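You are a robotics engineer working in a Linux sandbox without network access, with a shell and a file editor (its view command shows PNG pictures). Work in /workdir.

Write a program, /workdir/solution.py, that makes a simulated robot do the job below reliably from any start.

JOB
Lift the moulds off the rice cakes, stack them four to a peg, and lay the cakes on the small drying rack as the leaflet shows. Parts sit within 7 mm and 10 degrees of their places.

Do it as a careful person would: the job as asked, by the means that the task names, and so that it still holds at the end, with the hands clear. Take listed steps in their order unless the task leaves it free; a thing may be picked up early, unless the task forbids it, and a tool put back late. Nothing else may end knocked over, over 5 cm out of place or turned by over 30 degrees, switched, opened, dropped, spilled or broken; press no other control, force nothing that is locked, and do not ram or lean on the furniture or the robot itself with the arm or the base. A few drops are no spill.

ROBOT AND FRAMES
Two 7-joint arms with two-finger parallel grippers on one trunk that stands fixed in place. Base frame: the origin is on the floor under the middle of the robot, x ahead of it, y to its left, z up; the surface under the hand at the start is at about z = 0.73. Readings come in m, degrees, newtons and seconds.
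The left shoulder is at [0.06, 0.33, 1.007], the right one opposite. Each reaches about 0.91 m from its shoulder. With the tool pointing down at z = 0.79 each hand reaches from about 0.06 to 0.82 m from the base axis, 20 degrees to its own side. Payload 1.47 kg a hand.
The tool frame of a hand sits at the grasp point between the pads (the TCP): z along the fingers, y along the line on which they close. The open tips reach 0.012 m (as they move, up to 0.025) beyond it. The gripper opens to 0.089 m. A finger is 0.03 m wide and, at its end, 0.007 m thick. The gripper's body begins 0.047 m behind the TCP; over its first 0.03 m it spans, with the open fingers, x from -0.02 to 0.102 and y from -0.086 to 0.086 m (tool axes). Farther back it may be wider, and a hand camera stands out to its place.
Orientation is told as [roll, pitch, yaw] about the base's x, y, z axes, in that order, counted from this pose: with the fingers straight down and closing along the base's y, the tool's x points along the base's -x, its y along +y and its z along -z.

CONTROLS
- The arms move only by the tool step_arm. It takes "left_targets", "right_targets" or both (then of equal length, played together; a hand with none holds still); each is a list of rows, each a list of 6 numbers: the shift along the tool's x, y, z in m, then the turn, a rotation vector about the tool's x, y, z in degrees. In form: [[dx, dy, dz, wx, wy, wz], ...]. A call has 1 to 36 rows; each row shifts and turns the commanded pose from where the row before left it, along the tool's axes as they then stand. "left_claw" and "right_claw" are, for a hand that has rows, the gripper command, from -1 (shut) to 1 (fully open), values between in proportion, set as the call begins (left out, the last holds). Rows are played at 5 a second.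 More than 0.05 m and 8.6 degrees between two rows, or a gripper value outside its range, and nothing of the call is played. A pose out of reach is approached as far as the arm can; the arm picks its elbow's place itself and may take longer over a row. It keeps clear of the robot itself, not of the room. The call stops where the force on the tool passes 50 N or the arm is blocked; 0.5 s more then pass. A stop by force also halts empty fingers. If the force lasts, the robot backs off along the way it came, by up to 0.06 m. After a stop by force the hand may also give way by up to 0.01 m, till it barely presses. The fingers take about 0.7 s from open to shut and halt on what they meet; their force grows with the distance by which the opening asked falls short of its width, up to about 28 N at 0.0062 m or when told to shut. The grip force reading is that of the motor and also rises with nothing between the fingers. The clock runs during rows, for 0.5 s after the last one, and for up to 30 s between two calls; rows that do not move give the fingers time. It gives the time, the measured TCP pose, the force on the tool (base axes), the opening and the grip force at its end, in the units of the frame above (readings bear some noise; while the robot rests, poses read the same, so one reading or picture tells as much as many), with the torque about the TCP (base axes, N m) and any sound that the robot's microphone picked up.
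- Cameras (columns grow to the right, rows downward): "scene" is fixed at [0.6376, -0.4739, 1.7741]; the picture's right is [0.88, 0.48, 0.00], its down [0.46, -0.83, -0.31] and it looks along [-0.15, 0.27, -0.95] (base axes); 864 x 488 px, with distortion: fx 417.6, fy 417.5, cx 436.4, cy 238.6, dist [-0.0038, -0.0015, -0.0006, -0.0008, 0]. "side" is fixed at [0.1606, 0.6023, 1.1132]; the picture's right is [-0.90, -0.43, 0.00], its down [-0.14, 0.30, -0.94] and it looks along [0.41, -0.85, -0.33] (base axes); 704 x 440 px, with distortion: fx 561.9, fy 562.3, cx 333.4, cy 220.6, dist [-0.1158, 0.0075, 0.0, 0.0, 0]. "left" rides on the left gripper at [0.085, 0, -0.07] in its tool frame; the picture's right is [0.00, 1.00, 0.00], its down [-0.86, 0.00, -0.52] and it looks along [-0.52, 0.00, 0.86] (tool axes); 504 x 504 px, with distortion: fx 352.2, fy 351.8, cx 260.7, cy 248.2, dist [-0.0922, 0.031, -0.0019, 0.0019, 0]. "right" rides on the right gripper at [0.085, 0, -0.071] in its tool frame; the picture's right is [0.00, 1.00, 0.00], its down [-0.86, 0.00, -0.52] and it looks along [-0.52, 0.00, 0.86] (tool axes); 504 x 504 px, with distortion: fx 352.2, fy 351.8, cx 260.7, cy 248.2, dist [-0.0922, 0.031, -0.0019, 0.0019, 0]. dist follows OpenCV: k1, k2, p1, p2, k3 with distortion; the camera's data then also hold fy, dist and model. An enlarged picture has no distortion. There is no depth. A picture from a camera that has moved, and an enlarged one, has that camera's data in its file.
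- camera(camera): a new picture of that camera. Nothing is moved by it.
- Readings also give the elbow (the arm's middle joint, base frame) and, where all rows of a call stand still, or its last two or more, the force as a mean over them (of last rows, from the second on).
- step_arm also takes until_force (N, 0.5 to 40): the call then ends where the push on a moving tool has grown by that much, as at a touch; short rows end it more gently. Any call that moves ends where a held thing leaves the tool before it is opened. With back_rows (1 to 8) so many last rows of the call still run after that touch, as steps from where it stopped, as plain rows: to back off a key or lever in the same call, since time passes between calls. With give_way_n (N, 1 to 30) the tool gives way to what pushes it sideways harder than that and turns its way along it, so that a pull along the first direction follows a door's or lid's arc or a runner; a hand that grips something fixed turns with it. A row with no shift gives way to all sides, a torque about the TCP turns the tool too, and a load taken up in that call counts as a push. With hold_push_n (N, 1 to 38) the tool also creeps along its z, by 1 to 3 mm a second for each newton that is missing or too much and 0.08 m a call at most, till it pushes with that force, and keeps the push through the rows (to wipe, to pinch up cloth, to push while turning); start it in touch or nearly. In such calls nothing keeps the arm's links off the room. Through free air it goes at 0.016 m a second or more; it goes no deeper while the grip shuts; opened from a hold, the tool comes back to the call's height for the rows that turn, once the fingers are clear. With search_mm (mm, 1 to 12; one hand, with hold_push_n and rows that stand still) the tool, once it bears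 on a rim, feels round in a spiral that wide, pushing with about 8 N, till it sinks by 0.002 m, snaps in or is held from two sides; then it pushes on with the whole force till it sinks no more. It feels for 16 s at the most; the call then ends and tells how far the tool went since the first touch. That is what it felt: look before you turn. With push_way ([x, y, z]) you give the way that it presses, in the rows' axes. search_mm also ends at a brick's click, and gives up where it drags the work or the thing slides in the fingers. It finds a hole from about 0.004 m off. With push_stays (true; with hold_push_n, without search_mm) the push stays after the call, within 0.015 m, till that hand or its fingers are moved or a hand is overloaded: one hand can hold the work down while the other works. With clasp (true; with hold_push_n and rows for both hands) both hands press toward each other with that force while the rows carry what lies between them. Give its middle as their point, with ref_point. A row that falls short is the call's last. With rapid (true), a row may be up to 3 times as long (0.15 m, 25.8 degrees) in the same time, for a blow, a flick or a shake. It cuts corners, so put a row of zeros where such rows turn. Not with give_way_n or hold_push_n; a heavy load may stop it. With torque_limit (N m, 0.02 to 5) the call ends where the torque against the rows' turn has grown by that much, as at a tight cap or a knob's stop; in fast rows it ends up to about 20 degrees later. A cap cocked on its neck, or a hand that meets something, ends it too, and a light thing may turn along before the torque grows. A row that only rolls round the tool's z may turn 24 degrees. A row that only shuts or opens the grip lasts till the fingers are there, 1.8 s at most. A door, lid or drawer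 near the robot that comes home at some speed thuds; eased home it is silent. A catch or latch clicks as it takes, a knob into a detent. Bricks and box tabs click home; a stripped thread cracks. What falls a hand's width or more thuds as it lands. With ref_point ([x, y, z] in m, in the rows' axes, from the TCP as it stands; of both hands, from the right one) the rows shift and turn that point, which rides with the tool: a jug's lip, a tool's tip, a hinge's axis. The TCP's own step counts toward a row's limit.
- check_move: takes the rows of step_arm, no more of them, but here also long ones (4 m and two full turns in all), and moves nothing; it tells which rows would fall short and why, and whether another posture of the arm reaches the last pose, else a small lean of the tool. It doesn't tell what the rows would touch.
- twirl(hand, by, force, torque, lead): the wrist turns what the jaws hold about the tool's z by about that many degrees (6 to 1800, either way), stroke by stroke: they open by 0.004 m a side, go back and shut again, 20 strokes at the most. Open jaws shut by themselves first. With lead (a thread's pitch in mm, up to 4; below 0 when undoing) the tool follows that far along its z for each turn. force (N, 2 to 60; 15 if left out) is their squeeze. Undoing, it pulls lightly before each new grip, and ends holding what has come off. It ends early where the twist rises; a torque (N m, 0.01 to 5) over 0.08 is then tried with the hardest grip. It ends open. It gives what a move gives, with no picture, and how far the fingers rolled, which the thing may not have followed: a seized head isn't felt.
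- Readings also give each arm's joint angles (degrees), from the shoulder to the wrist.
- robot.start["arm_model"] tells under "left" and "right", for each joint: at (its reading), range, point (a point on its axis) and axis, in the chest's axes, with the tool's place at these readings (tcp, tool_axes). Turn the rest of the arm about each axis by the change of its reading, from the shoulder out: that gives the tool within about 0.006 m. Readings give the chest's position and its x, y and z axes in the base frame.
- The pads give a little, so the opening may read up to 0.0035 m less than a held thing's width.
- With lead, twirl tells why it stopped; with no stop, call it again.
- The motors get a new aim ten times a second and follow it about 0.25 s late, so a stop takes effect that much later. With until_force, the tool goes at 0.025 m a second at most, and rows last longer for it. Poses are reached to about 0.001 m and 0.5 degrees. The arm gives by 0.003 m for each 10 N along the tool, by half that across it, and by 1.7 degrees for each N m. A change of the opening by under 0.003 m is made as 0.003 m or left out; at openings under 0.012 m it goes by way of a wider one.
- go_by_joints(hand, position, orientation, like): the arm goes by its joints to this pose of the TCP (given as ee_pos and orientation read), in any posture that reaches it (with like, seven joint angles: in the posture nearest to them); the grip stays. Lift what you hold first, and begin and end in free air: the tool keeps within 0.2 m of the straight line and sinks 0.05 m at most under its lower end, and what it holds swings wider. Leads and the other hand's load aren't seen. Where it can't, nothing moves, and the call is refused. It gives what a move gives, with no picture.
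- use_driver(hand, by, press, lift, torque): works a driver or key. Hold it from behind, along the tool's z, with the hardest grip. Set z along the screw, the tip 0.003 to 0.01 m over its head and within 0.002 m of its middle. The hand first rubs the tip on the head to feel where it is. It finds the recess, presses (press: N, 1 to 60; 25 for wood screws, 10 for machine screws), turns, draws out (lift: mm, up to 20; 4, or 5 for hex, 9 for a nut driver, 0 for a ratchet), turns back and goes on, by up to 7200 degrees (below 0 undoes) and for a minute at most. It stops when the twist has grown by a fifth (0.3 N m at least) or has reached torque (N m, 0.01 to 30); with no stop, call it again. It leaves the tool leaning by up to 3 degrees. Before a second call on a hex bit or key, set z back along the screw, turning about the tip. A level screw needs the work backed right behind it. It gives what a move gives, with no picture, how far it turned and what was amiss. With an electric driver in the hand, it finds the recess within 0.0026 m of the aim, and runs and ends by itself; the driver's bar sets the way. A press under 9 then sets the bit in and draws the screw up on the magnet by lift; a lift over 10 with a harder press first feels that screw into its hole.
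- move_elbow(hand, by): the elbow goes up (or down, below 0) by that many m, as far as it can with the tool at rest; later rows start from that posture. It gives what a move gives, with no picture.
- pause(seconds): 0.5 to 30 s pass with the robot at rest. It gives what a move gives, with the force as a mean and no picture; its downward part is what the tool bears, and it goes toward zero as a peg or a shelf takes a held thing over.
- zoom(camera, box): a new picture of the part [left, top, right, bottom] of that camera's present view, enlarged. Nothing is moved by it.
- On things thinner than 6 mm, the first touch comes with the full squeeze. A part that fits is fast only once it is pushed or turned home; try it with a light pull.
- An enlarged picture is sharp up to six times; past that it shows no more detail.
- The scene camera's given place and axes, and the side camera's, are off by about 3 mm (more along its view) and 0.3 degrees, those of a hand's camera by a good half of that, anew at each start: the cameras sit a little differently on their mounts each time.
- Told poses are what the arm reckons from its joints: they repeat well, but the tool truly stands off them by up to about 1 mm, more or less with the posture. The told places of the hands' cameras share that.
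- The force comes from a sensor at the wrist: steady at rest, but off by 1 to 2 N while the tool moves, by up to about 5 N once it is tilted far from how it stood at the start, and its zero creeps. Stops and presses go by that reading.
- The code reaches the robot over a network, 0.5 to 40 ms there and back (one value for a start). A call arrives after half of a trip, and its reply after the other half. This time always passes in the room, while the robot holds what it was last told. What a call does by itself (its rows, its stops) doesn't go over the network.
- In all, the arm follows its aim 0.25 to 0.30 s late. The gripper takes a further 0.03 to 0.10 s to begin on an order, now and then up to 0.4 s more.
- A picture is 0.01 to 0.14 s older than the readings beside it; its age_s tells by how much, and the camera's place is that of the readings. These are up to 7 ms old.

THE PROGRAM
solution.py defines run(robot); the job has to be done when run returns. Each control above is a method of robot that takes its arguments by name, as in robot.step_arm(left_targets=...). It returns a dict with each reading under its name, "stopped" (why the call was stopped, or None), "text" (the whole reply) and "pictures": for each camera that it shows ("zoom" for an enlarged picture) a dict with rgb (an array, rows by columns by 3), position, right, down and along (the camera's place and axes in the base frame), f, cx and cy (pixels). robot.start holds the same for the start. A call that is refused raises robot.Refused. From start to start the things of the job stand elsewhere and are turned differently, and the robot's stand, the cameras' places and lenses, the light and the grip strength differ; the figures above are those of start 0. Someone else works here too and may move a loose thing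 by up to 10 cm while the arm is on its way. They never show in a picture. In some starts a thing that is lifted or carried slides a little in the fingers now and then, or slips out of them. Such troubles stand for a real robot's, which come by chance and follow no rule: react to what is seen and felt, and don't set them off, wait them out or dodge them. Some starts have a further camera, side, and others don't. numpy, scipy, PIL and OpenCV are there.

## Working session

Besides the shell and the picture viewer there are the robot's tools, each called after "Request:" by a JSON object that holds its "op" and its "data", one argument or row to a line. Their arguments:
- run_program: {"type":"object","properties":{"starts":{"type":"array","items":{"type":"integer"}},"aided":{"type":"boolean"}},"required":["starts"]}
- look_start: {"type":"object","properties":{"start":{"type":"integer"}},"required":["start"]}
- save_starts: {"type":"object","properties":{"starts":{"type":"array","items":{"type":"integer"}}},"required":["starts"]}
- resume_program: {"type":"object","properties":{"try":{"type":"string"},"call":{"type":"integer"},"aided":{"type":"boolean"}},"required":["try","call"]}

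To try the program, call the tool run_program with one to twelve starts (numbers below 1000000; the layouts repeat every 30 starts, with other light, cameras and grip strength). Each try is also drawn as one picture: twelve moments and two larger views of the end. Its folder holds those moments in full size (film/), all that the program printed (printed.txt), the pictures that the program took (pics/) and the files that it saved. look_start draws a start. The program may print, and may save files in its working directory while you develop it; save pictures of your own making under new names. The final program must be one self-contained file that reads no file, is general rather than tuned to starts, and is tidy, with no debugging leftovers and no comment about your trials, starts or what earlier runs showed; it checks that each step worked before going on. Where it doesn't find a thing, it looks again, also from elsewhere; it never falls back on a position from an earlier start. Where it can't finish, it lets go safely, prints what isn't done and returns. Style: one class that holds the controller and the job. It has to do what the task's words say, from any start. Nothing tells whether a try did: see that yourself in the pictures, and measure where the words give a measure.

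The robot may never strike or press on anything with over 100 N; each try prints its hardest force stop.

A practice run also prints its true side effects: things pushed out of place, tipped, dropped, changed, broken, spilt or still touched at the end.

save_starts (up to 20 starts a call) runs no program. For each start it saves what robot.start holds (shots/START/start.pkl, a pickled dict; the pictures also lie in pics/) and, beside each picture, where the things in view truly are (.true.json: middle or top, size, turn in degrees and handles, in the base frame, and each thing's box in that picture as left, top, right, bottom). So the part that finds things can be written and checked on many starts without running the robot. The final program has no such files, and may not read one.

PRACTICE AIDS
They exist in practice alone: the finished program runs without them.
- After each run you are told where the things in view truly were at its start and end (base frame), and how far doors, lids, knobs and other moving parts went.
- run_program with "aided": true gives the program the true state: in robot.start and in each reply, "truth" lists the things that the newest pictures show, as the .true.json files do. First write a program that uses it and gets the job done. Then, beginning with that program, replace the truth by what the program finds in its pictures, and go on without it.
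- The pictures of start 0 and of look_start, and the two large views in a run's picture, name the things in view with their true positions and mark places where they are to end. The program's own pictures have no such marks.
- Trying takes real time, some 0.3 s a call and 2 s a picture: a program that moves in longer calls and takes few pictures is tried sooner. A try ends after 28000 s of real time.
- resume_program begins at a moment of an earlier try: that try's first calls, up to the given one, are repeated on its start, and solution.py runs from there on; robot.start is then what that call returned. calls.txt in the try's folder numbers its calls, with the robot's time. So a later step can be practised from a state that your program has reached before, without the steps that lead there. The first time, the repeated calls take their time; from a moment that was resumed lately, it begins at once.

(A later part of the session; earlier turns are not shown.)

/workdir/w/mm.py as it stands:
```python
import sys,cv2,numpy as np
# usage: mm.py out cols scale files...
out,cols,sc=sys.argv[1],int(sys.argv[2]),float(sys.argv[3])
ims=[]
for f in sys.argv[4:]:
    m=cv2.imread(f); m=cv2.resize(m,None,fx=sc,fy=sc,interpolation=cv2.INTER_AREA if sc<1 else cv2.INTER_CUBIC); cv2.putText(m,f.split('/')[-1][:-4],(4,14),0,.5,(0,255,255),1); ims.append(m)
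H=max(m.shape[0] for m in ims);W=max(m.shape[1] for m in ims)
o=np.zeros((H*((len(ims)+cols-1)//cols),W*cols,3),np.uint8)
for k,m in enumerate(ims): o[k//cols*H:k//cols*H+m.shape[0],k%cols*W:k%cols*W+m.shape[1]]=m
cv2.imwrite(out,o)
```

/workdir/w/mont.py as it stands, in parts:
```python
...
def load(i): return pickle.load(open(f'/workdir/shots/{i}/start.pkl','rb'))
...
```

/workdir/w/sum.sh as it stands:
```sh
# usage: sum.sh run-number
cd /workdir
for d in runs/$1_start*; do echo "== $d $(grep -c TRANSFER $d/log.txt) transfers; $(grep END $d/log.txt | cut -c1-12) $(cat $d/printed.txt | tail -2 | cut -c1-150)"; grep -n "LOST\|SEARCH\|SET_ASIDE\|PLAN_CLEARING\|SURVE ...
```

Request:
{"op": "run_program", "data": {
  "starts": [9,10,11,12,13,14,15,16],
  "aided": true
}}

```text
start 9: the program ran to its end; ended at 753 s after 449 calls; force stops 0; side effects: none; picture: runs/013_start9/film.png
truly, at the start (base frame, m): small drying rack middle [0.52, -0.291, 0.776], turned -8.0 degrees; white rice cake middle [0.466, 0.09, 0.742], turned -93.0 degrees; pink rice cake middle [0.461, 0.004, 0.742], turned -26.0 degrees; black rice cake middle [0.552, 0.085, 0.742], turned 41.0 degrees; deep ring mould middle [0.552, 0.085, 0.74], turned -93.0 degrees; white rice cake middle [0.547, -0.001, 0.742], turned 108.0 degrees; deep ring mould middle [0.547, -0.001, 0.74], turned -93.0 degrees; pink rice cake middle [0.638, 0.08, 0.742], turned 175.0 degrees; deep ring mould middle [0.638, 0.08, 0.74], turned -93.0 degrees; black rice cake middle [0.633, -0.006, 0.742], turned -118.0 degrees; deep ring mould middle [0.633, -0.006, 0.74], turned -93.0 degrees; pink rice cake middle [0.505, -0.559, 0.742], turned -55.0 degrees; white rice cake middle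 [0.494, -0.645, 0.742], turned 12.0 degrees; white rice cake middle [0.59, -0.57, 0.742], turned 79.0 degrees; deep ring mould middle [0.59, -0.57, 0.74], turned -97.0 degrees; black rice cake middle [0.579, -0.655, 0.742], turned 146.0 degrees
truly, at the end (base frame, m): small drying rack middle [0.521, -0.3, 0.776], turned -8.0 degrees; white rice cake middle [0.471, -0.398, 0.753], turned -82.0 degrees; pink rice cake middle [0.481, -0.329, 0.753], turned -28.0 degrees; black rice cake middle [0.426, -0.253, 0.753], turned 43.0 degrees; deep ring mould middle [0.468, -0.181, 0.786], turned -91.0 degrees; white rice cake middle [0.403, -0.389, 0.753], turned 109.0 degrees; deep ring mould middle [0.469, -0.181, 0.756], turned -86.0 degrees; pink rice cake middle [0.619, -0.35, 0.753], turned 174.0 degrees; deep ring mould middle [0.469, -0.182, 0.771], turned -93.0 degrees; black rice cake middle [0.629, -0.284, 0.753], turned -84.0 degrees; deep ring mould middle [0.605, -0.202, 0.756], turned -95.0 degrees; pink rice cake middle [0.55, -0.34, 0.753], turned -52.0 degrees; white rice cake middle [0.61, -0.419, 0.753], turned 9.0 degrees; white rice cake middle [0.54, -0.409, 0.753], turned 79.0 degrees; deep ring mould middle [0.608, -0.2, 0.801], turned -96.0 degrees; black rice cake middle [0.494, -0.263, 0.753], turned 148.0 degrees
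All moulds are stacked and all cakes laid out.

start 10: the program ran to its end; ended at 696 s after 417 calls; force stops 0; side effects: none; picture: runs/013_start10/film.png
truly, at the start (base frame, m): small drying rack middle [0.477, -0.287, 0.776], turned -13.0 degrees; white rice cake middle [0.337, 0.087, 0.742], turned -91.0 degrees; pink rice cake middle [0.335, 0.001, 0.742], turned -24.0 degrees; black rice cake middle [0.423, 0.086, 0.742], turned 43.0 degrees; deep ring mould middle [0.423, 0.086, 0.74], turned -91.0 degrees; white rice cake middle [0.421, 0.0, 0.742], turned 110.0 degrees; deep ring mould middle [0.421, 0.0, 0.74], turned -91.0 degrees; pink rice cake middle [0.509, 0.085, 0.742], turned 177.0 degrees; deep ring mould middle [0.509, 0.085, 0.74], turned -91.0 degrees; black rice cake middle [0.507, -0.001, 0.742], turned -116.0 degrees; deep ring mould middle [0.507, -0.001, 0.74], turned -91.0 degrees; pink rice cake middle [0.359, -0.565, 0.742], turned -54.0 degrees; white rice cake middle [0.35, -0.65, 0.742], turned 13.0 degrees; white rice cake middle [0.445, -0.574, 0.742], turned 80.0 degrees; deep ring mould middle [0.445, -0.574, 0.74], turned -96.0 degrees; black rice cake middle [0.436, -0.659, 0.742], turned 147.0 degrees
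truly, at the end (base frame, m): small drying rack middle [0.479, -0.283, 0.776], turned -13.0 degrees; white rice cake middle [0.488, -0.397, 0.753], turned -134.0 degrees; pink rice cake middle [0.435, -0.312, 0.753], turned -26.0 degrees; black rice cake middle [0.452, -0.244, 0.753], turned 44.0 degrees; deep ring mould middle [0.435, -0.159, 0.756], turned -93.0 degrees; white rice cake middle [0.42, -0.379, 0.753], turned 112.0 degrees; deep ring mould middle [0.571, -0.19, 0.771], turned -89.0 degrees; pink rice cake middle [0.503, -0.329, 0.753], turned 177.0 degrees; deep ring mould middle [0.574, -0.191, 0.786], turned -87.0 degrees; black rice cake middle [0.589, -0.275, 0.753], turned -87.0 degrees; deep ring mould middle [0.571, -0.19, 0.756], turned -91.0 degrees; pink rice cake middle [0.367, -0.295, 0.753], turned -80.0 degrees; white rice cake middle [0.557, -0.412, 0.753], turned 43.0 degrees; white rice cake middle [0.352, -0.363, 0.753], turned 87.0 degrees; deep ring mould middle [0.574, -0.192, 0.801], turned -94.0 degrees; black rice cake middle [0.383, -0.227, 0.753], turned 152.0 degrees
All moulds are stacked and all cakes laid out.

start 11: the program ran to its end; ended at 774 s after 463 calls; force stops 0; side effects: none; picture: runs/013_start11/film.png
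truly, at the start (base frame, m): small drying rack middle [0.609, -0.233, 0.776], turned -85.0 degrees; white rice cake middle [0.457, 0.142, 0.742], turned -95.0 degrees; pink rice cake middle [0.45, 0.056, 0.742], turned -28.0 degrees; black rice cake middle [0.543, 0.134, 0.742], turned 39.0 degrees; deep ring mould middle [0.543, 0.134, 0.74], turned -95.0 degrees; white rice cake middle [0.536, 0.048, 0.742], turned 106.0 degrees; deep ring mould middle [0.536, 0.048, 0.74], turned -95.0 degrees; pink rice cake middle [0.629, 0.126, 0.742], turned 173.0 degrees; deep ring mould middle [0.629, 0.126, 0.74], turned -95.0 degrees; black rice cake middle [0.621, 0.041, 0.742], turned -120.0 degrees; deep ring mould middle [0.621, 0.041, 0.74], turned -95.0 degrees; pink rice cake middle [0.474, -0.493, 0.742], turned -47.0 degrees; white rice cake middle [0.475, -0.579, 0.742], turned 20.0 degrees; white rice cake middle [0.56, -0.492, 0.742], turned 87.0 degrees; deep ring mould middle [0.56, -0.492, 0.74], turned -89.0 degrees; black rice cake middle [0.561, -0.578, 0.742], turned 154.0 degrees
truly, at the end (base frame, m): small drying rack middle [0.608, -0.24, 0.776], turned -87.0 degrees; white rice cake middle [0.502, -0.213, 0.753], turned -107.0 degrees; pink rice cake middle [0.571, -0.21, 0.753], turned -26.0 degrees; black rice cake middle [0.644, -0.273, 0.753], turned 56.0 degrees; deep ring mould middle [0.714, -0.166, 0.786], turned -94.0 degrees; white rice cake middle [0.498, -0.142, 0.753], turned 105.0 degrees; deep ring mould middle [0.715, -0.166, 0.801], turned -98.0 degrees; pink rice cake middle [0.567, -0.139, 0.753], turned -165.0 degrees; deep ring mould middle [0.714, -0.166, 0.756], turned -105.0 degrees; black rice cake middle [0.646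, -0.343, 0.753], turned -155.0 degrees; deep ring mould middle [0.715, -0.166, 0.771], turned -93.0 degrees; pink rice cake middle [0.579, -0.349, 0.753], turned -40.0 degrees; white rice cake middle [0.505, -0.284, 0.753], turned 4.0 degrees; white rice cake middle [0.508, -0.352, 0.753], turned 24.0 degrees; deep ring mould middle [0.723, -0.305, 0.786], turned -93.0 degrees; black rice cake middle [0.638, -0.206, 0.753], turned 131.0 degrees
Not in place: 1 black

start 12: the program ran to its end; ended at 727 s after 422 calls; force stops 0; side effects: none; picture: runs/013_start12/film.png
truly, at the start (base frame, m): small drying rack middle [0.631, -0.258, 0.776], turned -88.0 degrees; white rice cake middle [0.466, 0.097, 0.742], turned -91.0 degrees; pink rice cake middle [0.464, 0.011, 0.742], turned -24.0 degrees; black rice cake middle [0.552, 0.095, 0.742], turned 43.0 degrees; deep ring mould middle [0.552, 0.095, 0.74], turned -91.0 degrees; white rice cake middle [0.55, 0.009, 0.742], turned 110.0 degrees; deep ring mould middle [0.55, 0.009, 0.74], turned -91.0 degrees; pink rice cake middle [0.638, 0.094, 0.742], turned 177.0 degrees; deep ring mould middle [0.638, 0.094, 0.74], turned -91.0 degrees; black rice cake middle [0.636, 0.008, 0.742], turned -116.0 degrees; deep ring mould middle [0.636, 0.008, 0.74], turned -91.0 degrees; pink rice cake middle [0.523, -0.513, 0.742], turned -49.0 degrees; white rice cake middle [0.522, -0.599, 0.742], turned 18.0 degrees; white rice cake middle [0.609, -0.514, 0.742], turned 85.0 degrees; deep ring mould middle [0.609, -0.514, 0.74], turned -91.0 degrees; black rice cake middle [0.608, -0.6, 0.742], turned 152.0 degrees
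truly, at the end (base frame, m): small drying rack middle [0.63, -0.257, 0.776], turned -88.0 degrees; white rice cake middle [0.531, -0.365, 0.753], turned -82.0 degrees; pink rice cake middle [0.591, -0.155, 0.753], turned -16.0 degrees; black rice cake middle [0.665, -0.291, 0.753], turned 42.0 degrees; deep ring mould middle [0.744, -0.321, 0.771], turned -85.0 degrees; white rice cake middle [0.524, -0.227, 0.753], turned 87.0 degrees; deep ring mould middle [0.738, -0.183, 0.771], turned -92.0 degrees; pink rice cake middle [0.593, -0.223, 0.753], turned 174.0 degrees; deep ring mould middle [0.738, -0.183, 0.756], turned -92.0 degrees; black rice cake middle [0.66, -0.152, 0.753], turned -63.0 degrees; deep ring mould middle [0.736, -0.185, 0.801], turned -94.0 degrees; pink rice cake middle [0.6, -0.363, 0.753], turned -38.0 degrees; white rice cake middle [0.523, -0.157, 0.753], turned 61.0 degrees; white rice cake middle [0.527, -0.295, 0.753], turned 61.0 degrees; deep ring mould middle [0.744, -0.323, 0.801], turned -93.0 degrees; black rice cake middle [0.666, -0.359, 0.753], turned 101.0 degrees
All moulds are stacked and all cakes laid out.

start 13: the program ran to its end; ended at 694 s after 411 calls; force stops 0; side effects: none; picture: runs/013_start13/film.png
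truly, at the start (base frame, m): small drying rack middle [0.449, -0.238, 0.776], turned -102.0 degrees; white rice cake middle [0.383, 0.171, 0.742], turned -102.0 degrees; pink rice cake middle [0.365, 0.087, 0.742], turned -35.0 degrees; black rice cake middle [0.467, 0.153, 0.742], turned 32.0 degrees; deep ring mould middle [0.467, 0.153, 0.74], turned -102.0 degrees; white rice cake middle [0.449, 0.069, 0.742], turned 99.0 degrees; deep ring mould middle [0.449, 0.069, 0.74], turned -102.0 degrees; pink rice cake middle [0.551, 0.135, 0.742], turned 166.0 degrees; deep ring mould middle [0.551, 0.135, 0.74], turned -102.0 degrees; black rice cake middle [0.533, 0.051, 0.742], turned -127.0 degrees; deep ring mould middle [0.533, 0.051, 0.74], turned -102.0 degrees; pink rice cake middle [0.403, -0.538, 0.742], turned -50.0 degrees; white rice cake middle [0.401, -0.624, 0.742], turned 17.0 degrees; white rice cake middle [0.489, -0.541, 0.742], turned 84.0 degrees; deep ring mould middle [0.489, -0.541, 0.74], turned -92.0 degrees; black rice cake middle [0.487, -0.627, 0.742], turned 151.0 degrees
truly, at the end (base frame, m): small drying rack middle [0.449, -0.239, 0.776], turned -102.0 degrees; white rice cake middle [0.354, -0.184, 0.753], turned -125.0 degrees; pink rice cake middle [0.406, -0.267, 0.753], turned -33.0 degrees; black rice cake middle [0.503, -0.144, 0.753], turned 27.0 degrees; deep ring mould middle [0.544, -0.331, 0.771], turned -107.0 degrees; white rice cake middle [0.338, -0.253, 0.753], turned 67.0 degrees; deep ring mould middle [0.572, -0.195, 0.786], turned -104.0 degrees; pink rice cake middle [0.436, -0.132, 0.753], turned -179.0 degrees; deep ring mould middle [0.572, -0.195, 0.756], turned -94.0 degrees; black rice cake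 middle [0.46, -0.35, 0.753], turned -78.0 degrees; deep ring mould middle [0.572, -0.195, 0.771], turned -104.0 degrees; pink rice cake middle [0.42, -0.198, 0.753], turned -51.0 degrees; white rice cake middle [0.368, -0.114, 0.753], turned -35.0 degrees; white rice cake middle [0.326, -0.321, 0.753], turned 128.0 degrees; deep ring mould middle [0.543, -0.332, 0.801], turned -88.0 degrees; black rice cake middle [0.487, -0.213, 0.753], turned 113.0 degrees
All moulds are stacked and all cakes laid out.

start 14: the program ran to its end; ended at 722 s after 423 calls; force stops 0; side effects: none; picture: runs/013_start14/film.png
truly, at the start (base frame, m): small drying rack middle [0.461, -0.278, 0.776], turned -85.0 degrees; white rice cake middle [0.42, 0.114, 0.742], turned -92.0 degrees; pink rice cake middle [0.417, 0.028, 0.742], turned -25.0 degrees; black rice cake middle [0.506, 0.111, 0.742], turned 42.0 degrees; deep ring mould middle [0.506, 0.111, 0.74], turned -92.0 degrees; white rice cake middle [0.503, 0.025, 0.742], turned 109.0 degrees; deep ring mould middle [0.503, 0.025, 0.74], turned -92.0 degrees; pink rice cake middle [0.592, 0.107, 0.742], turned 176.0 degrees; deep ring mould middle [0.592, 0.107, 0.74], turned -92.0 degrees; black rice cake middle [0.589, 0.021, 0.742], turned -117.0 degrees; deep ring mould middle [0.589, 0.021, 0.74], turned -92.0 degrees; pink rice cake middle [0.354, -0.581, 0.742], turned -41.0 degrees; white rice cake middle [0.364, -0.666, 0.742], turned 26.0 degrees; white rice cake middle [0.439, -0.571, 0.742], turned 93.0 degrees; deep ring mould middle [0.439, -0.571, 0.74], turned -83.0 degrees; black rice cake middle [0.449, -0.656, 0.742], turned 160.0 degrees
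truly, at the end (base frame, m): small drying rack middle [0.471, -0.272, 0.776], turned -85.0 degrees; white rice cake middle [0.369, -0.315, 0.753], turned -65.0 degrees; pink rice cake middle [0.432, -0.241, 0.753], turned -27.0 degrees; black rice cake middle [0.514, -0.374, 0.753], turned 44.0 degrees; deep ring mould middle [0.588, -0.332, 0.801], turned -92.0 degrees; white rice cake middle [0.358, -0.177, 0.753], turned 111.0 degrees; deep ring mould middle [0.576, -0.192, 0.801], turned -95.0 degrees; pink rice cake middle [0.444, -0.378, 0.753], turned 174.0 degrees; deep ring mould middle [0.588, -0.332, 0.771], turned -93.0 degrees; black rice cake middle [0.502, -0.235, 0.753], turned -176.0 degrees; deep ring mould middle [0.587, -0.333, 0.756], turned -97.0 degrees; pink rice cake middle [0.427, -0.169, 0.753], turned -53.0 degrees; white rice cake middle [0.377, -0.387, 0.753], turned -19.0 degrees; white rice cake middle [0.363, -0.246, 0.753], turned 125.0 degrees; deep ring mould middle [0.588, -0.332, 0.786], turned -89.0 degrees; black rice cake middle [0.498, -0.165, 0.753], turned 107.0 degrees
All moulds are stacked and all cakes laid out.

start 15: the program ran to its end; ended at 710 s after 416 calls; force stops 0; side effects: none; picture: runs/013_start15/film.png
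truly, at the start (base frame, m): small drying rack middle [0.511, -0.244, 0.776], turned -88.0 degrees; white rice cake middle [0.457, 0.172, 0.742], turned -96.0 degrees; pink rice cake middle [0.448, 0.086, 0.742], turned -29.0 degrees; black rice cake middle [0.542, 0.163, 0.742], turned 38.0 degrees; deep ring mould middle [0.542, 0.163, 0.74], turned -96.0 degrees; white rice cake middle [0.534, 0.078, 0.742], turned 105.0 degrees; deep ring mould middle [0.534, 0.078, 0.74], turned -96.0 degrees; pink rice cake middle [0.628, 0.155, 0.742], turned 172.0 degrees; deep ring mould middle [0.628, 0.155, 0.74], turned -96.0 degrees; black rice cake middle [0.619, 0.069, 0.742], turned -121.0 degrees; deep ring mould middle [0.619, 0.069, 0.74], turned -96.0 degrees; pink rice cake middle [0.452, -0.528, 0.742], turned -49.0 degrees; white rice cake middle [0.45, -0.614, 0.742], turned 18.0 degrees; white rice cake middle [0.538, -0.53, 0.742], turned 85.0 degrees; deep ring mould middle [0.538, -0.53, 0.74], turned -91.0 degrees; black rice cake middle [0.536, -0.616, 0.742], turned 152.0 degrees
truly, at the end (base frame, m): small drying rack middle [0.513, -0.244, 0.776], turned -88.0 degrees; white rice cake middle [0.407, -0.214, 0.753], turned -64.0 degrees; pink rice cake middle [0.476, -0.212, 0.753], turned -29.0 degrees; black rice cake middle [0.542, -0.139, 0.753], turned -17.0 degrees; deep ring mould middle [0.625, -0.313, 0.801], turned -93.0 degrees; white rice cake middle [0.41, -0.354, 0.753], turned 68.0 degrees; deep ring mould middle [0.626, -0.313, 0.786], turned -82.0 degrees; pink rice cake middle [0.472, -0.141, 0.753], turned 171.0 degrees; deep ring mould middle [0.621, -0.172, 0.756], turned -105.0 degrees; black rice cake middle [0.548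, -0.279, 0.753], turned -99.0 degrees; deep ring mould middle [0.626, -0.312, 0.771], turned -107.0 degrees; pink rice cake middle [0.48, -0.354, 0.753], turned -41.0 degrees; white rice cake middle [0.408, -0.282, 0.753], turned -52.0 degrees; white rice cake middle [0.405, -0.143, 0.753], turned 83.0 degrees; deep ring mould middle [0.621, -0.172, 0.801], turned -90.0 degrees; black rice cake middle [0.55, -0.349, 0.753], turned 157.0 degrees
All moulds are stacked and all cakes laid out.

start 16: the program ran to its end; ended at 700 s after 415 calls; force stops 0; side effects: none; picture: runs/013_start16/film.png
truly, at the start (base frame, m): small drying rack middle [0.481, -0.239, 0.776], turned -91.0 degrees; white rice cake middle [0.416, 0.164, 0.742], turned -100.0 degrees; pink rice cake middle [0.401, 0.08, 0.742], turned -33.0 degrees; black rice cake middle [0.5, 0.15, 0.742], turned 34.0 degrees; deep ring mould middle [0.5, 0.15, 0.74], turned -100.0 degrees; white rice cake middle [0.486, 0.065, 0.742], turned 101.0 degrees; deep ring mould middle [0.486, 0.065, 0.74], turned -100.0 degrees; pink rice cake middle [0.585, 0.135, 0.742], turned 168.0 degrees; deep ring mould middle [0.585, 0.135, 0.74], turned -100.0 degrees; black rice cake middle [0.571, 0.051, 0.742], turned -125.0 degrees; deep ring mould middle [0.571, 0.051, 0.74], turned -100.0 degrees; pink rice cake middle [0.396, -0.527, 0.742], turned -52.0 degrees; white rice cake middle [0.391, -0.613, 0.742], turned 15.0 degrees; white rice cake middle [0.482, -0.533, 0.742], turned 82.0 degrees; deep ring mould middle [0.482, -0.533, 0.74], turned -94.0 degrees; black rice cake middle [0.476, -0.619, 0.742], turned 149.0 degrees
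truly, at the end (base frame, m): small drying rack middle [0.481, -0.239, 0.776], turned -91.0 degrees; white rice cake middle [0.376, -0.342, 0.753], turned -43.0 degrees; pink rice cake middle [0.447, -0.275, 0.753], turned -30.0 degrees; black rice cake middle [0.516, -0.206, 0.753], turned 25.0 degrees; deep ring mould middle [0.591, -0.31, 0.771], turned -100.0 degrees; white rice cake middle [0.377, -0.204, 0.753], turned 88.0 degrees; deep ring mould middle [0.593, -0.172, 0.786], turned -95.0 degrees; pink rice cake middle [0.447, -0.205, 0.753], turned 164.0 degrees; deep ring mould middle [0.589, -0.31, 0.756], turned -102.0 degrees; black rice cake middle [0.513, -0.344, 0.753], turned -118.0 degrees; deep ring mould middle [0.592, -0.173, 0.801], turned -97.0 degrees; pink rice cake middle [0.447, -0.134, 0.753], turned -63.0 degrees; white rice cake middle [0.381, -0.135, 0.753], turned -26.0 degrees; white rice cake middle [0.377, -0.273, 0.753], turned 110.0 degrees; deep ring mould middle [0.59, -0.31, 0.801], turned -96.0 degrees; black rice cake middle [0.517, -0.136, 0.753], turned 96.0 degrees
All moulds are stacked and all cakes laid out.
```

```bash
cd /workdir; sh w/sum.sh 013 14; python3 w/mm.py /tmp/leaf.png 4 0.55 runs/013_start*/leaf.png
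```

```text
== runs/013_start10 20 transfers; END 696.0 [( All moulds are stacked and all cakes laid out.
== runs/013_start11 25 transfers; END 773.7 [( Not in place: 1 black
575:    mv r 625.8 held thing
650:  approach -> False 
651:  pick -> False 
652:SURVEY (array([ 0.638, -0.205]),)
684:  approach -> False 
685:  pick -> False 
686:SURVEY (array([ 0.636, -0.205]),)
718:  approach -> False 
719:  pick -> False 
720:SURVEY (array([ 0.638, -0.205]),)
752:  approach -> False 
753:  pick -> False 
754:SURVEY (array([ 0.635, -0.205]),)
786:  approach -> False 
== runs/013_start12 22 transfers; END 727.1 [( All moulds are stacked and all cakes laid out.
246:  approach -> False 
247:  pick -> False 
248:SURVEY (array([ 0.525, -0.596]),)
588:  approach -> False 
589:  pick -> False 
590:SURVEY (array([0.468, 0.098]),)
== runs/013_start13 20 transfers; END 693.9 [( All moulds are stacked and all cakes laid out.
== runs/013_start14 20 transfers; END 722.4 [( All moulds are stacked and all cakes laid out.
== runs/013_start15 20 transfers; END 709.6 [( All moulds are stacked and all cakes laid out.
== runs/013_start16 20 transfers; END 699.6 [( All moulds are stacked and all cakes laid out.
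== runs/013_start9 21 transfers; END 753.0 [( All moulds are stacked and all cakes laid out.
66:  deliver -> False 
67:SET_ASIDE ()
573:    mv r 623.1 held thing
```

```bash
cd /workdir && grep -n "RESULT\|TRANSFER\|INSPECT\|weave fit\|outline" runs/013_start11/log.txt | cut -c1-150 | sed -n '1,400p' | awk '!/weave fit/ || /fit 0\.[0-3]/ || /shift \[ *-?[2-9]/ || /  *-?[2-9]\.[0-9]* *\]/' | head -90
```

```text
1:    outline [ 0.56  -0.535  0.   ] fit 0.52
2:    outline [ 0.535  0.085 -0.105] fit 0.63
3:    outline [ 0.604 -0.237  4.782] fit 0.60
4:    outline [ 0.605 -0.237  4.782] fit 0.55
8:    outline [ 0.539  0.093 -0.079] fit 0.70
14:    outline [ 0.539  0.091 -0.079] fit 0.84
21:    outline [ 0.56  -0.539  0.   ] fit 0.70
28:    outline [ 0.56  -0.535  0.   ] fit 0.74
35:    outline [ 0.609 -0.237  4.782] fit 0.58
36:    outline [ 0.608 -0.236  4.791] fit 0.61
38:TRANSFER mould [ 0.646 -0.491] right cost 3.5 pose [  0.644  -0.492   0.759 224.638   8.   ] slot [0.07 0.11] t=39.0
56:    weave fit 0.74 shift [-0.2  2. ] -0.5
64:    weave fit 0.75 shift [ 0.1 -2. ] 0.0
67:TRANSFER mould [0.628 0.127] right cost 4.1 pose [  0.626   0.126   0.759 218.825   8.   ] slot [-0.07  0.11] t=74.0
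96:TRANSFER mould [0.621 0.041] right cost 2.2 pose [  0.62    0.042   0.758 310.991  -4.   ] slot [-0.07  0.11] t=107.5
125:TRANSFER mould [ 0.647 -0.577] right cost 3.1 pose [  0.646  -0.578   0.758 224.643   4.   ] slot [0.07 0.11] t=137.3
150:    weave fit 0.73 shift [ 0.1 -2. ] 0.0
153:TRANSFER mould [ 0.559 -0.491] right cost 0.2 pose [  0.559  -0.491   0.757 244.62    0.   ] slot [0.07 0.11] t=169.6
182:TRANSFER mould [0.542 0.135] right cost 0.2 pose [  0.542   0.135   0.757 231.422   0.   ] slot [-0.07  0.11] t=199.7
211:TRANSFER mould [0.535 0.049] right cost 0.1 pose [  0.535   0.049   0.757 286.091   0.   ] slot [-0.07  0.11] t=231.3
240:TRANSFER mould [ 0.56  -0.578] right cost 0.1 pose [  0.56   -0.578   0.757 273.64    0.   ] slot [0.07 0.11] t=259.9
268:TRANSFER black [ 0.561 -0.578] right cost 0.7 pose [  0.561  -0.578   0.758 228.619   0.   ] slot [-0.035  0.035] t=289.7
297:  RESULT seen [array([ 0.1, -1.1])] true [(array([ 2.6, -2.8]), 0)]
298:TRANSFER black [0.542 0.132] right cost 1.1 pose [  0.542   0.132   0.758 133.785   0.   ] slot [0.035 0.035] t=322.1
327:  RESULT seen [array([-0.6,  2. ])] true [(array([-0.2, -0.3]), 0)]
328:TRANSFER black [ 0.644 -0.49 ] right cost 6.8 pose [  0.644  -0.49    0.758 127.207   0.   ] slot [-0.104  0.035] t=354.2
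356:  RESULT seen [array([-0.9, -0.5])] true []
357:TRANSFER black [0.623 0.04 ] right cost 10.0 pose [  0.623   0.04    0.758 220.82    0.   ] slot [0.104 0.035] t=385.6
386:  RESULT seen [array([-0.5,  0.2])] true [(array([ 0.3, -1.9]), 0)]
387:TRANSFER pink [0.45  0.056] right cost 0.3 pose [  0.45    0.056   0.758 217.211   0.   ] slot [-0.035 -0.035] t=416.8
416:  RESULT seen [array([0.5, 0.2])] true [(array([ 3.1, -0.9]), 0)]
417:TRANSFER pink [ 0.475 -0.492] right cost 0.4 pose [  0.475  -0.492   0.758 226.136   0.   ] slot [ 0.104 -0.035] t=449.4
446:  RESULT seen [array([ 0.6, -0.6])] true [(array([ 2.8, -0.2]), 0)]
447:TRANSFER pink [ 0.645 -0.578] right cost 0.7 pose [  0.645  -0.578   0.758 224.526   0.   ] slot [ 0.035 -0.035] t=480.0
475:  RESULT seen [array([ 0.1, -1.9])] true []
476:TRANSFER pink [0.627 0.126] left cost 2.7 pose [  0.627   0.126   0.758 220.225   0.   ] slot [-0.104 -0.035] t=511.4
506:  RESULT seen [array([-0.1, -0.4])] true [(array([ 1.5, -1.2]), 0)]
507:TRANSFER white [ 0.474 -0.577] right cost 1.4 pose [  0.474  -0.577   0.758 224.212   0.   ] slot [ 0.035 -0.104] t=545.9
537:  RESULT seen [array([ 0.1, -2. ])] true [(array([ 3.5, -1.2]), 0)]
538:TRANSFER white [0.459 0.141] right cost 1.9 pose [  0.459   0.141   0.758 222.277   0.   ] slot [-0.035 -0.104] t=581.2
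567:  RESULT seen [array([-0., -1.])] true [(array([ 2.5, -0.4]), 0)]
568:TRANSFER white [0.534 0.052] right cost 6.0 pose [  0.534   0.052   0.758 181.37    0.   ] slot [-0.104 -0.104] t=613.8
597:  RESULT seen [array([-1.9, -0. ])] true [(array([ 0.9, -0.7]), 0)]
598:TRANSFER white [ 0.56  -0.487] right cost 6.7 pose [  0.56   -0.487   0.758 245.043   0.   ] slot [ 0.104 -0.104] t=644.7
627:  RESULT seen [array([-0.6, -2.1])] true [(array([ 2.1, -1.7]), 0)]
628:INSPECT ()
642:    outline [ 0.607 -0.242  4.782] fit 0.63
643:    outline [ 0.607 -0.241  4.769] fit 0.67
647:TRANSFER black [ 0.636 -0.208] right cost 9.6 pose [  0.636  -0.208   0.769 221.982   0.   ] slot [-0.035  0.035] t=684.9
656:    outline [ 0.607 -0.241  4.782] fit 0.64
657:    outline [ 0.606 -0.242  4.773] fit 0.65
661:  RESULT seen [array([ 1.1, -0.9])] true [(array([ 2.6, -2.8]), 0)]
662:INSPECT ()
665:    weave fit 0.62 shift [2.  0.1] 0.0
676:    outline [ 0.608 -0.241  4.782] fit 0.62
677:    outline [ 0.607 -0.242  4.769] fit 0.63
681:TRANSFER black [ 0.635 -0.208] right cost 9.8 pose [  0.634  -0.207   0.77  326.966  -4.   ] slot [-0.035  0.035] t=702.9
690:    outline [ 0.607 -0.242  4.782] fit 0.58
691:    outline [ 0.607 -0.243  4.769] fit 0.58
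695:  RESULT seen [array([-0.2, -3.7])] true [(array([ 2.6, -2.8]), 0)]
696:INSPECT ()
710:    outline [ 0.608 -0.241  4.782] fit 0.61
711:    outline [ 0.607 -0.242  4.769] fit 0.63
715:TRANSFER black [ 0.635 -0.208] right cost 17.5 pose [  0.635  -0.208   0.769 221.955   0.   ] slot [-0.035  0.035] t=719.1
724:    outline [ 0.607 -0.242  4.782] fit 0.62
725:    outline [ 0.606 -0.241  4.773] fit 0.65
729:  RESULT seen [array([-0.4, -1.1])] true [(array([ 2.6, -2.8]), 0)]
730:INSPECT ()
733:    weave fit 0.61 shift [ 2.1 -0.9] 0.0
744:    outline [ 0.608 -0.241  4.782] fit 0.59
745:    outline [ 0.607 -0.242  4.773] fit 0.60
749:TRANSFER black [ 0.635 -0.208] right cost 17.3 pose [  0.634  -0.207   0.77  327.005  -4.   ] slot [-0.035  0.035] t=736.2
758:    outline [ 0.607 -0.242  4.782] fit 0.64
759:    outline [ 0.607 -0.242  4.769] fit 0.64
763:  RESULT seen [array([-0.3, -3.7])] true [(array([ 2.6, -2.8]), 0)]
764:INSPECT ()
778:    outline [ 0.608 -0.241  4.782] fit 0.60
779:    outline [ 0.607 -0.242  4.769] fit 0.62
783:TRANSFER black [ 0.636 -0.208] right cost 25.2 pose [  0.636  -0.208   0.769 221.937   0.   ] slot [-0.035  0.035] t=751.9
792:    outline [ 0.607 -0.242  4.782] fit 0.63
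793:    outline [ 0.606 -0.241  4.773] fit 0.65
797:  RESULT seen [array([-0.3, -1.1])] true [(array([ 2.6, -2.8]), 0)]
798:INSPECT ()
801:    weave fit 0.64 shift [2.  0.1] -0.5
812:    outline [ 0.608 -0.241  4.782] fit 0.60
813:    outline [ 0.607 -0.242  4.769] fit 0.61
```

View /tmp/leaf.png

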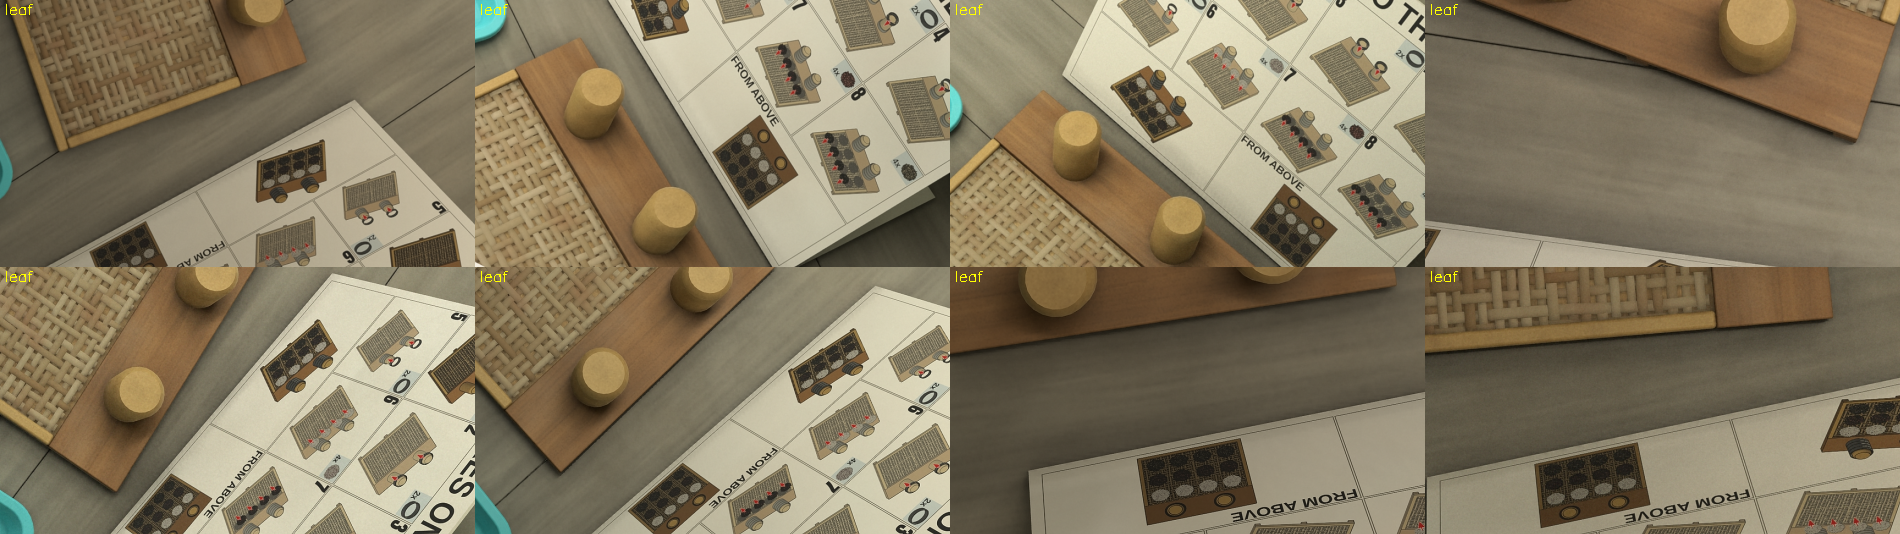

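View /workdir/runs/013_start12/leaf.png

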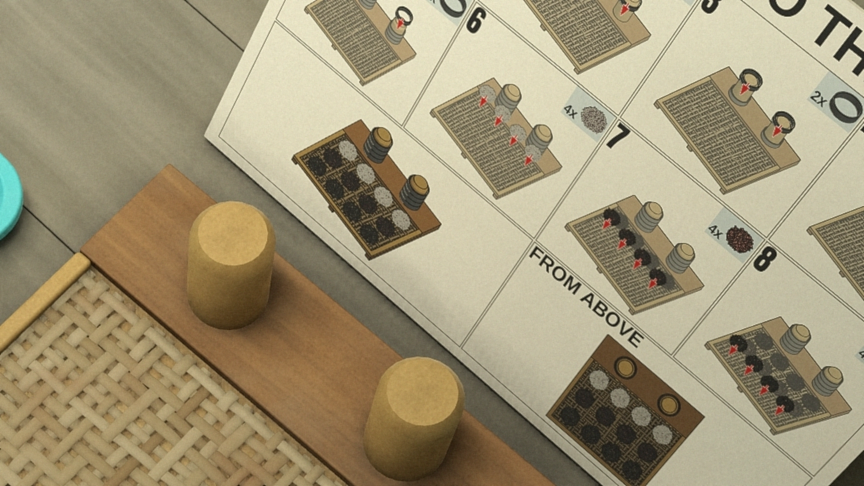

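View /workdir/start0/pics/000_scene.png

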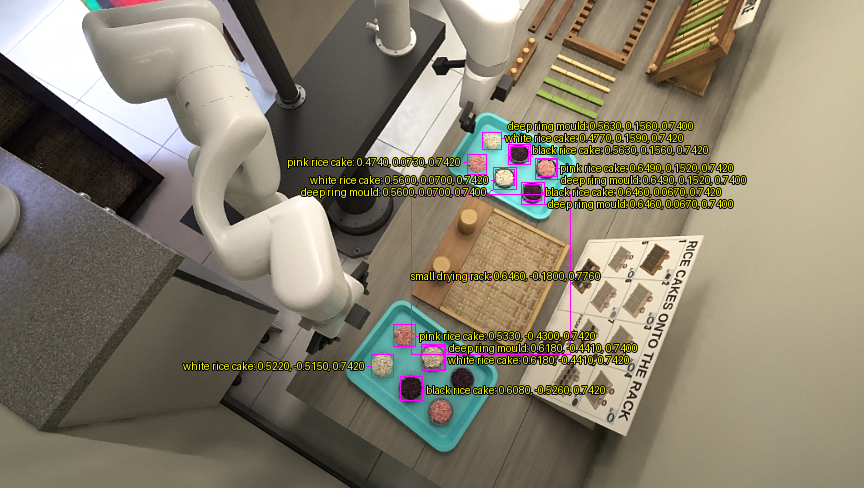

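```bash
cd /workdir && ls; ls runs/003_start0 runs/003_start0/pics runs/004_start0 runs/004_start0/pics | head -60; python3 -c "
import json;d=json.load(open('shots/0/pics/000_scene.true.json'));print(d.keys());print({k:v for k,v in d.items() if k!='things'});print(d['things'][:3])"; cat w/layouts.py
```

```text
pics
runs
shots
solution.py
start0
w
runs/003_start0:
calls.txt
film
film.png
pics
printed.txt
r0.pkl
r0.png
rz0.pkl
rz0.png
rz1.pkl
rz1.png
rz2.pkl
rz2.png
rz3.pkl
rz3.png
solution.py
z_scene.pkl
z_scene.png
z_side.pkl
z_side.png

runs/003_start0/pics:
000_left.json
000_left.png
000_right.json
000_right.png
000_scene.json
000_scene.png
000_side.json
000_side.png
001_zoom.json
001_zoom.png
002_zoom.json
002_zoom.png
004_right.json
004_right.png
005_zoom.json
005_zoom.png
006_zoom.json
006_zoom.png
007_zoom.json
007_zoom.png
008_zoom.json
008_zoom.png

runs/004_start0:
calls.txt
film
film.png
pics
printed.txt
r0.pkl
r0.png
rz00.pkl
rz00.png
rz01.pkl
rz01.png
rz02.pkl
rz02.png
dict_keys(['time_s', 'things'])
{'time_s': 0.0}
[{'name': 'small drying rack', 'centre': [0.646, -0.18, 0.776], 'size': [0.31, 0.3, 0.092], 'yaw': 90.0, 'tilt': 0, 'foot_top_z': [0.73, 0.822], 'box': [411, 194, 570, 354]}, {'name': 'white rice cake', 'centre': [0.477, 0.159, 0.742], 'size': [0.05, 0.05, 0.018], 'yaw': -92.0, 'tilt': 0, 'foot_top_z': [0.733, 0.75], 'box': [482, 132, 501, 149]}, {'name': 'pink rice cake', 'centre': [0.474, 0.073, 0.742], 'size': [0.05, 0.05, 0.018], 'yaw': -25.0, 'tilt': 0, 'foot_top_z': [0.733, 0.75], 'box': [467, 154, 486, 174]}]
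import json,pickle,numpy as np
def truth(i):
    th={}
    for c in ('scene','left','right','side'):
        for t in json.load(open(f'/workdir/shots/{i}/pics/000_{c}.true.json'))['things']:
            th[(t['name'],tuple(t['centre']))]=t
    th=list(th.values())
    rack=[t for t in th if 'rack' in t['name']][0]
    ry=rack['centre'][1]
    cakes=[(t['name'].split()[0],np.array(t['centre'][:2])) for t in th if 'cake' in t['name']]
    rings=[np.array(t['centre'][:2]) for t in th if 'mould' in t['name']]
    R=[(k,p) for k,p in cakes if p[1]<ry]
    pk=[p for k,p in R if k=='pink'][0]; bl=[p for k,p in R if k=='black'][0]
    ws=sorted([p for k,p in R if k=='white'],key=lambda p:p[0])
    ex=((ws[1]-pk)+(bl-ws[0]))/2; ex*=0.086/np.linalg.norm(ex)
    cakes+=[('black',ws[1]+ex),('pink',bl+ex)]; rings+=[bl,ws[1]+ex,bl+ex]
    return dict(rack=np.r_[rack['centre'][:2],np.radians(rack['yaw'])],cakes=cakes,rings=rings)
if __name__=='__main__':
    S={'L':np.array([.06,.33]),'R':np.array([.06,-.33])}
    for i in range(30):
        t=truth(i); x,y,a=t['rack']; M=np.array([[np.cos(a),-np.sin(a)],[np.sin(a),np.cos(a)]]); W=lambda u,v:np.array([x,y])+M@[u,v]
        def cost(p,q): return min((max(np.linalg.norm(p-s),np.linalg.norm(q-s)),h) for h,s in S.items())
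        from scipy.optimize import linear_sum_assignment as lsa
        out=[]
        for name,src,dst in [('ring',t['rings'],[W(s*.0687,.109) for s in(-1,1)]*4)]+[(k,[p for c,p in t['cakes'] if c==k],[W(u,v) for u in(-.102,-.034,.034,.102)]) for k,v in(('black',.034),('pink',-.034),('white',-.102))]:
            C=np.array([[cost(p,q)[0] for q in dst] for p in src]); r,c=lsa(C**20)
            out.append(f"{name} {C[r,c].max():.3f} {''.join(sorted(cost(src[a],dst[b])[1] for a,b in zip(r,c)))}")
        P=np.array([p for k,p in t['cakes']])
        print(i,np.round(t['rack'][:2],2),round(np.degrees(a)),out,'x',P[:,0].min().round(2),P[:,0].max().round(2),'y',P[:,1].min().round(2),P[:,1].max().round(2))
```

```bash
cd /workdir && ls runs/004_start0 runs/005_start1 | head -60; python3 w/mm.py /tmp/a.png 3 0.9 runs/003_start0/rz*.png runs/003_start0/z_scene.png
```

```text
runs/004_start0:
calls.txt
film
film.png
pics
printed.txt
r0.pkl
r0.png
rz00.pkl
rz00.png
rz01.pkl
rz01.png
rz02.pkl
rz02.png
rz03.pkl
rz03.png
rz04.pkl
rz04.png
rz05.pkl
rz05.png
rz10.pkl
rz10.png
rz11.pkl
rz11.png
rz12.pkl
rz12.png
rz13.pkl
rz13.png
rz14.pkl
rz14.png
rz15.pkl
rz15.png
rz20.pkl
rz20.png
rz21.pkl
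rz21.png
rz22.pkl
rz22.png
rz23.pkl
rz23.png
rz24.pkl
rz24.png
rz25.pkl
rz25.png
rz30.pkl
rz30.png
rz31.pkl
rz31.png
rz32.pkl
rz32.png
rz33.pkl
rz33.png
rz34.pkl
rz34.png
rz35.pkl
rz35.png
solution.py

runs/005_start1:
pics
```

View /tmp/a.png

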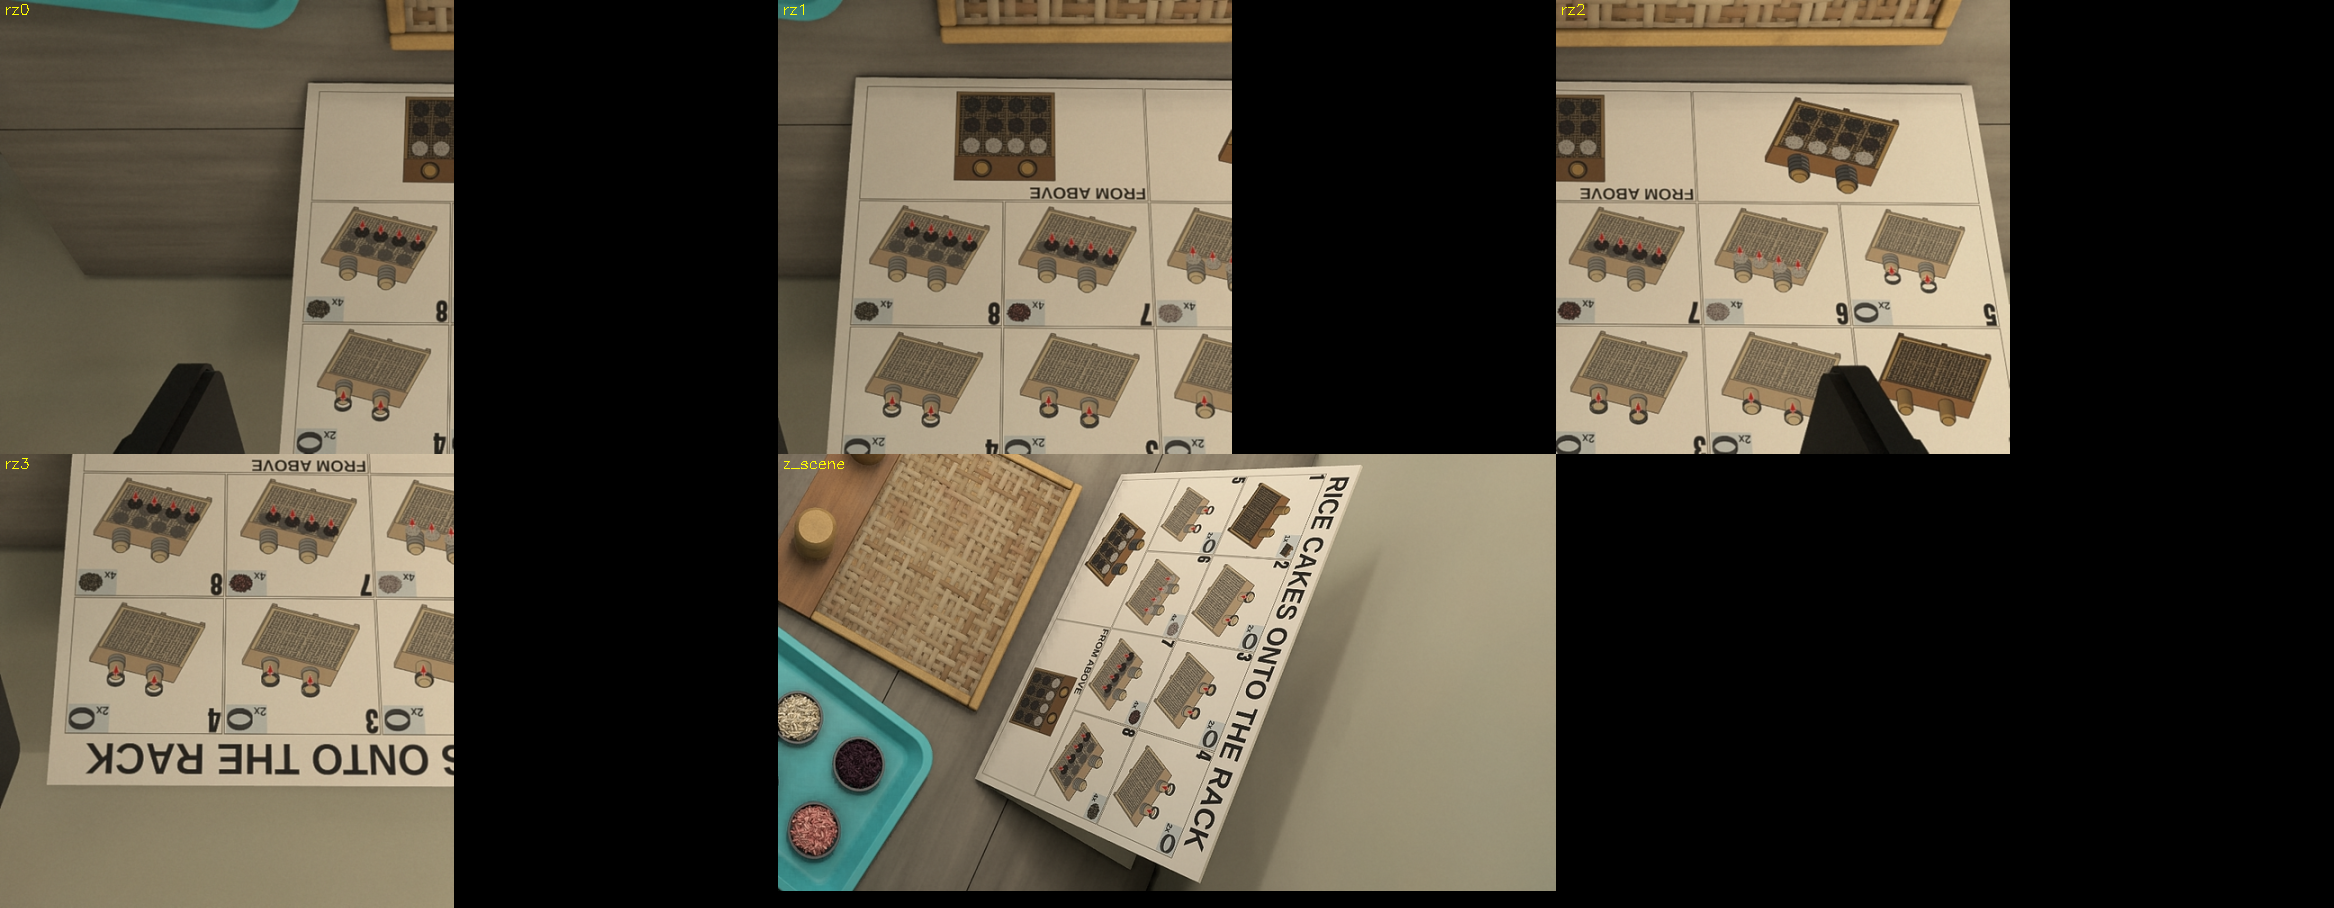

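```bash
cd /workdir && cat runs/004_start0/solution.py | head -50; python3 w/mm.py /tmp/a.png 6 0.6 runs/004_start0/rz*.png
```

```text
import numpy as np, cv2, pickle, time
from scipy.spatial.transform import Rotation as Rot
R0=np.diag([-1.,1,-1])
def Rof(o): return Rot.from_euler('xyz',o,degrees=True).as_matrix()@R0
def run(robot):
    st=robot.start
    def save(n,p):
        cv2.imwrite(n+'.png',p['rgb'][...,::-1]); pickle.dump(p,open(n+'.pkl','wb'))
    def go(h,p,o,cur):
        p0=np.array(cur[h+'_ee_pos']);Ra=Rof(cur[h+'_orientation']);Rb=Rof(o)
        rv=Rot.from_matrix(Ra.T@Rb).as_rotvec(degrees=True)
        n=int(max(np.linalg.norm(p-p0)/0.04,np.linalg.norm(rv)/8))+1
        rows=[];R=Ra
        for i in range(n):
            rows.append(list(R.T@(p-p0)/n)+list(rv/n)); R=R@Rot.from_rotvec(rv/n,degrees=True).as_matrix()
        t=time.time()
        r=robot.step_arm(**{h+'_targets':rows}); print(r['text'],list(r['pictures']),time.time()-t); return r
    r=go('right',np.array([0.72,-0.21,1.08]),[0,-24,0],st)
    robot.pause(seconds=1)
    r=robot.camera(camera='right'); save('r0',r['pictures']['right']); print(r['text'])
    for j in range(4):
      for i in range(6):
        x=0+i*84;y=60+j*70
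        r=robot.zoom(camera='right',box=[x,y,x+84,y+84]); save(f'rz{j}{i}',r['pictures']['zoom'])
```

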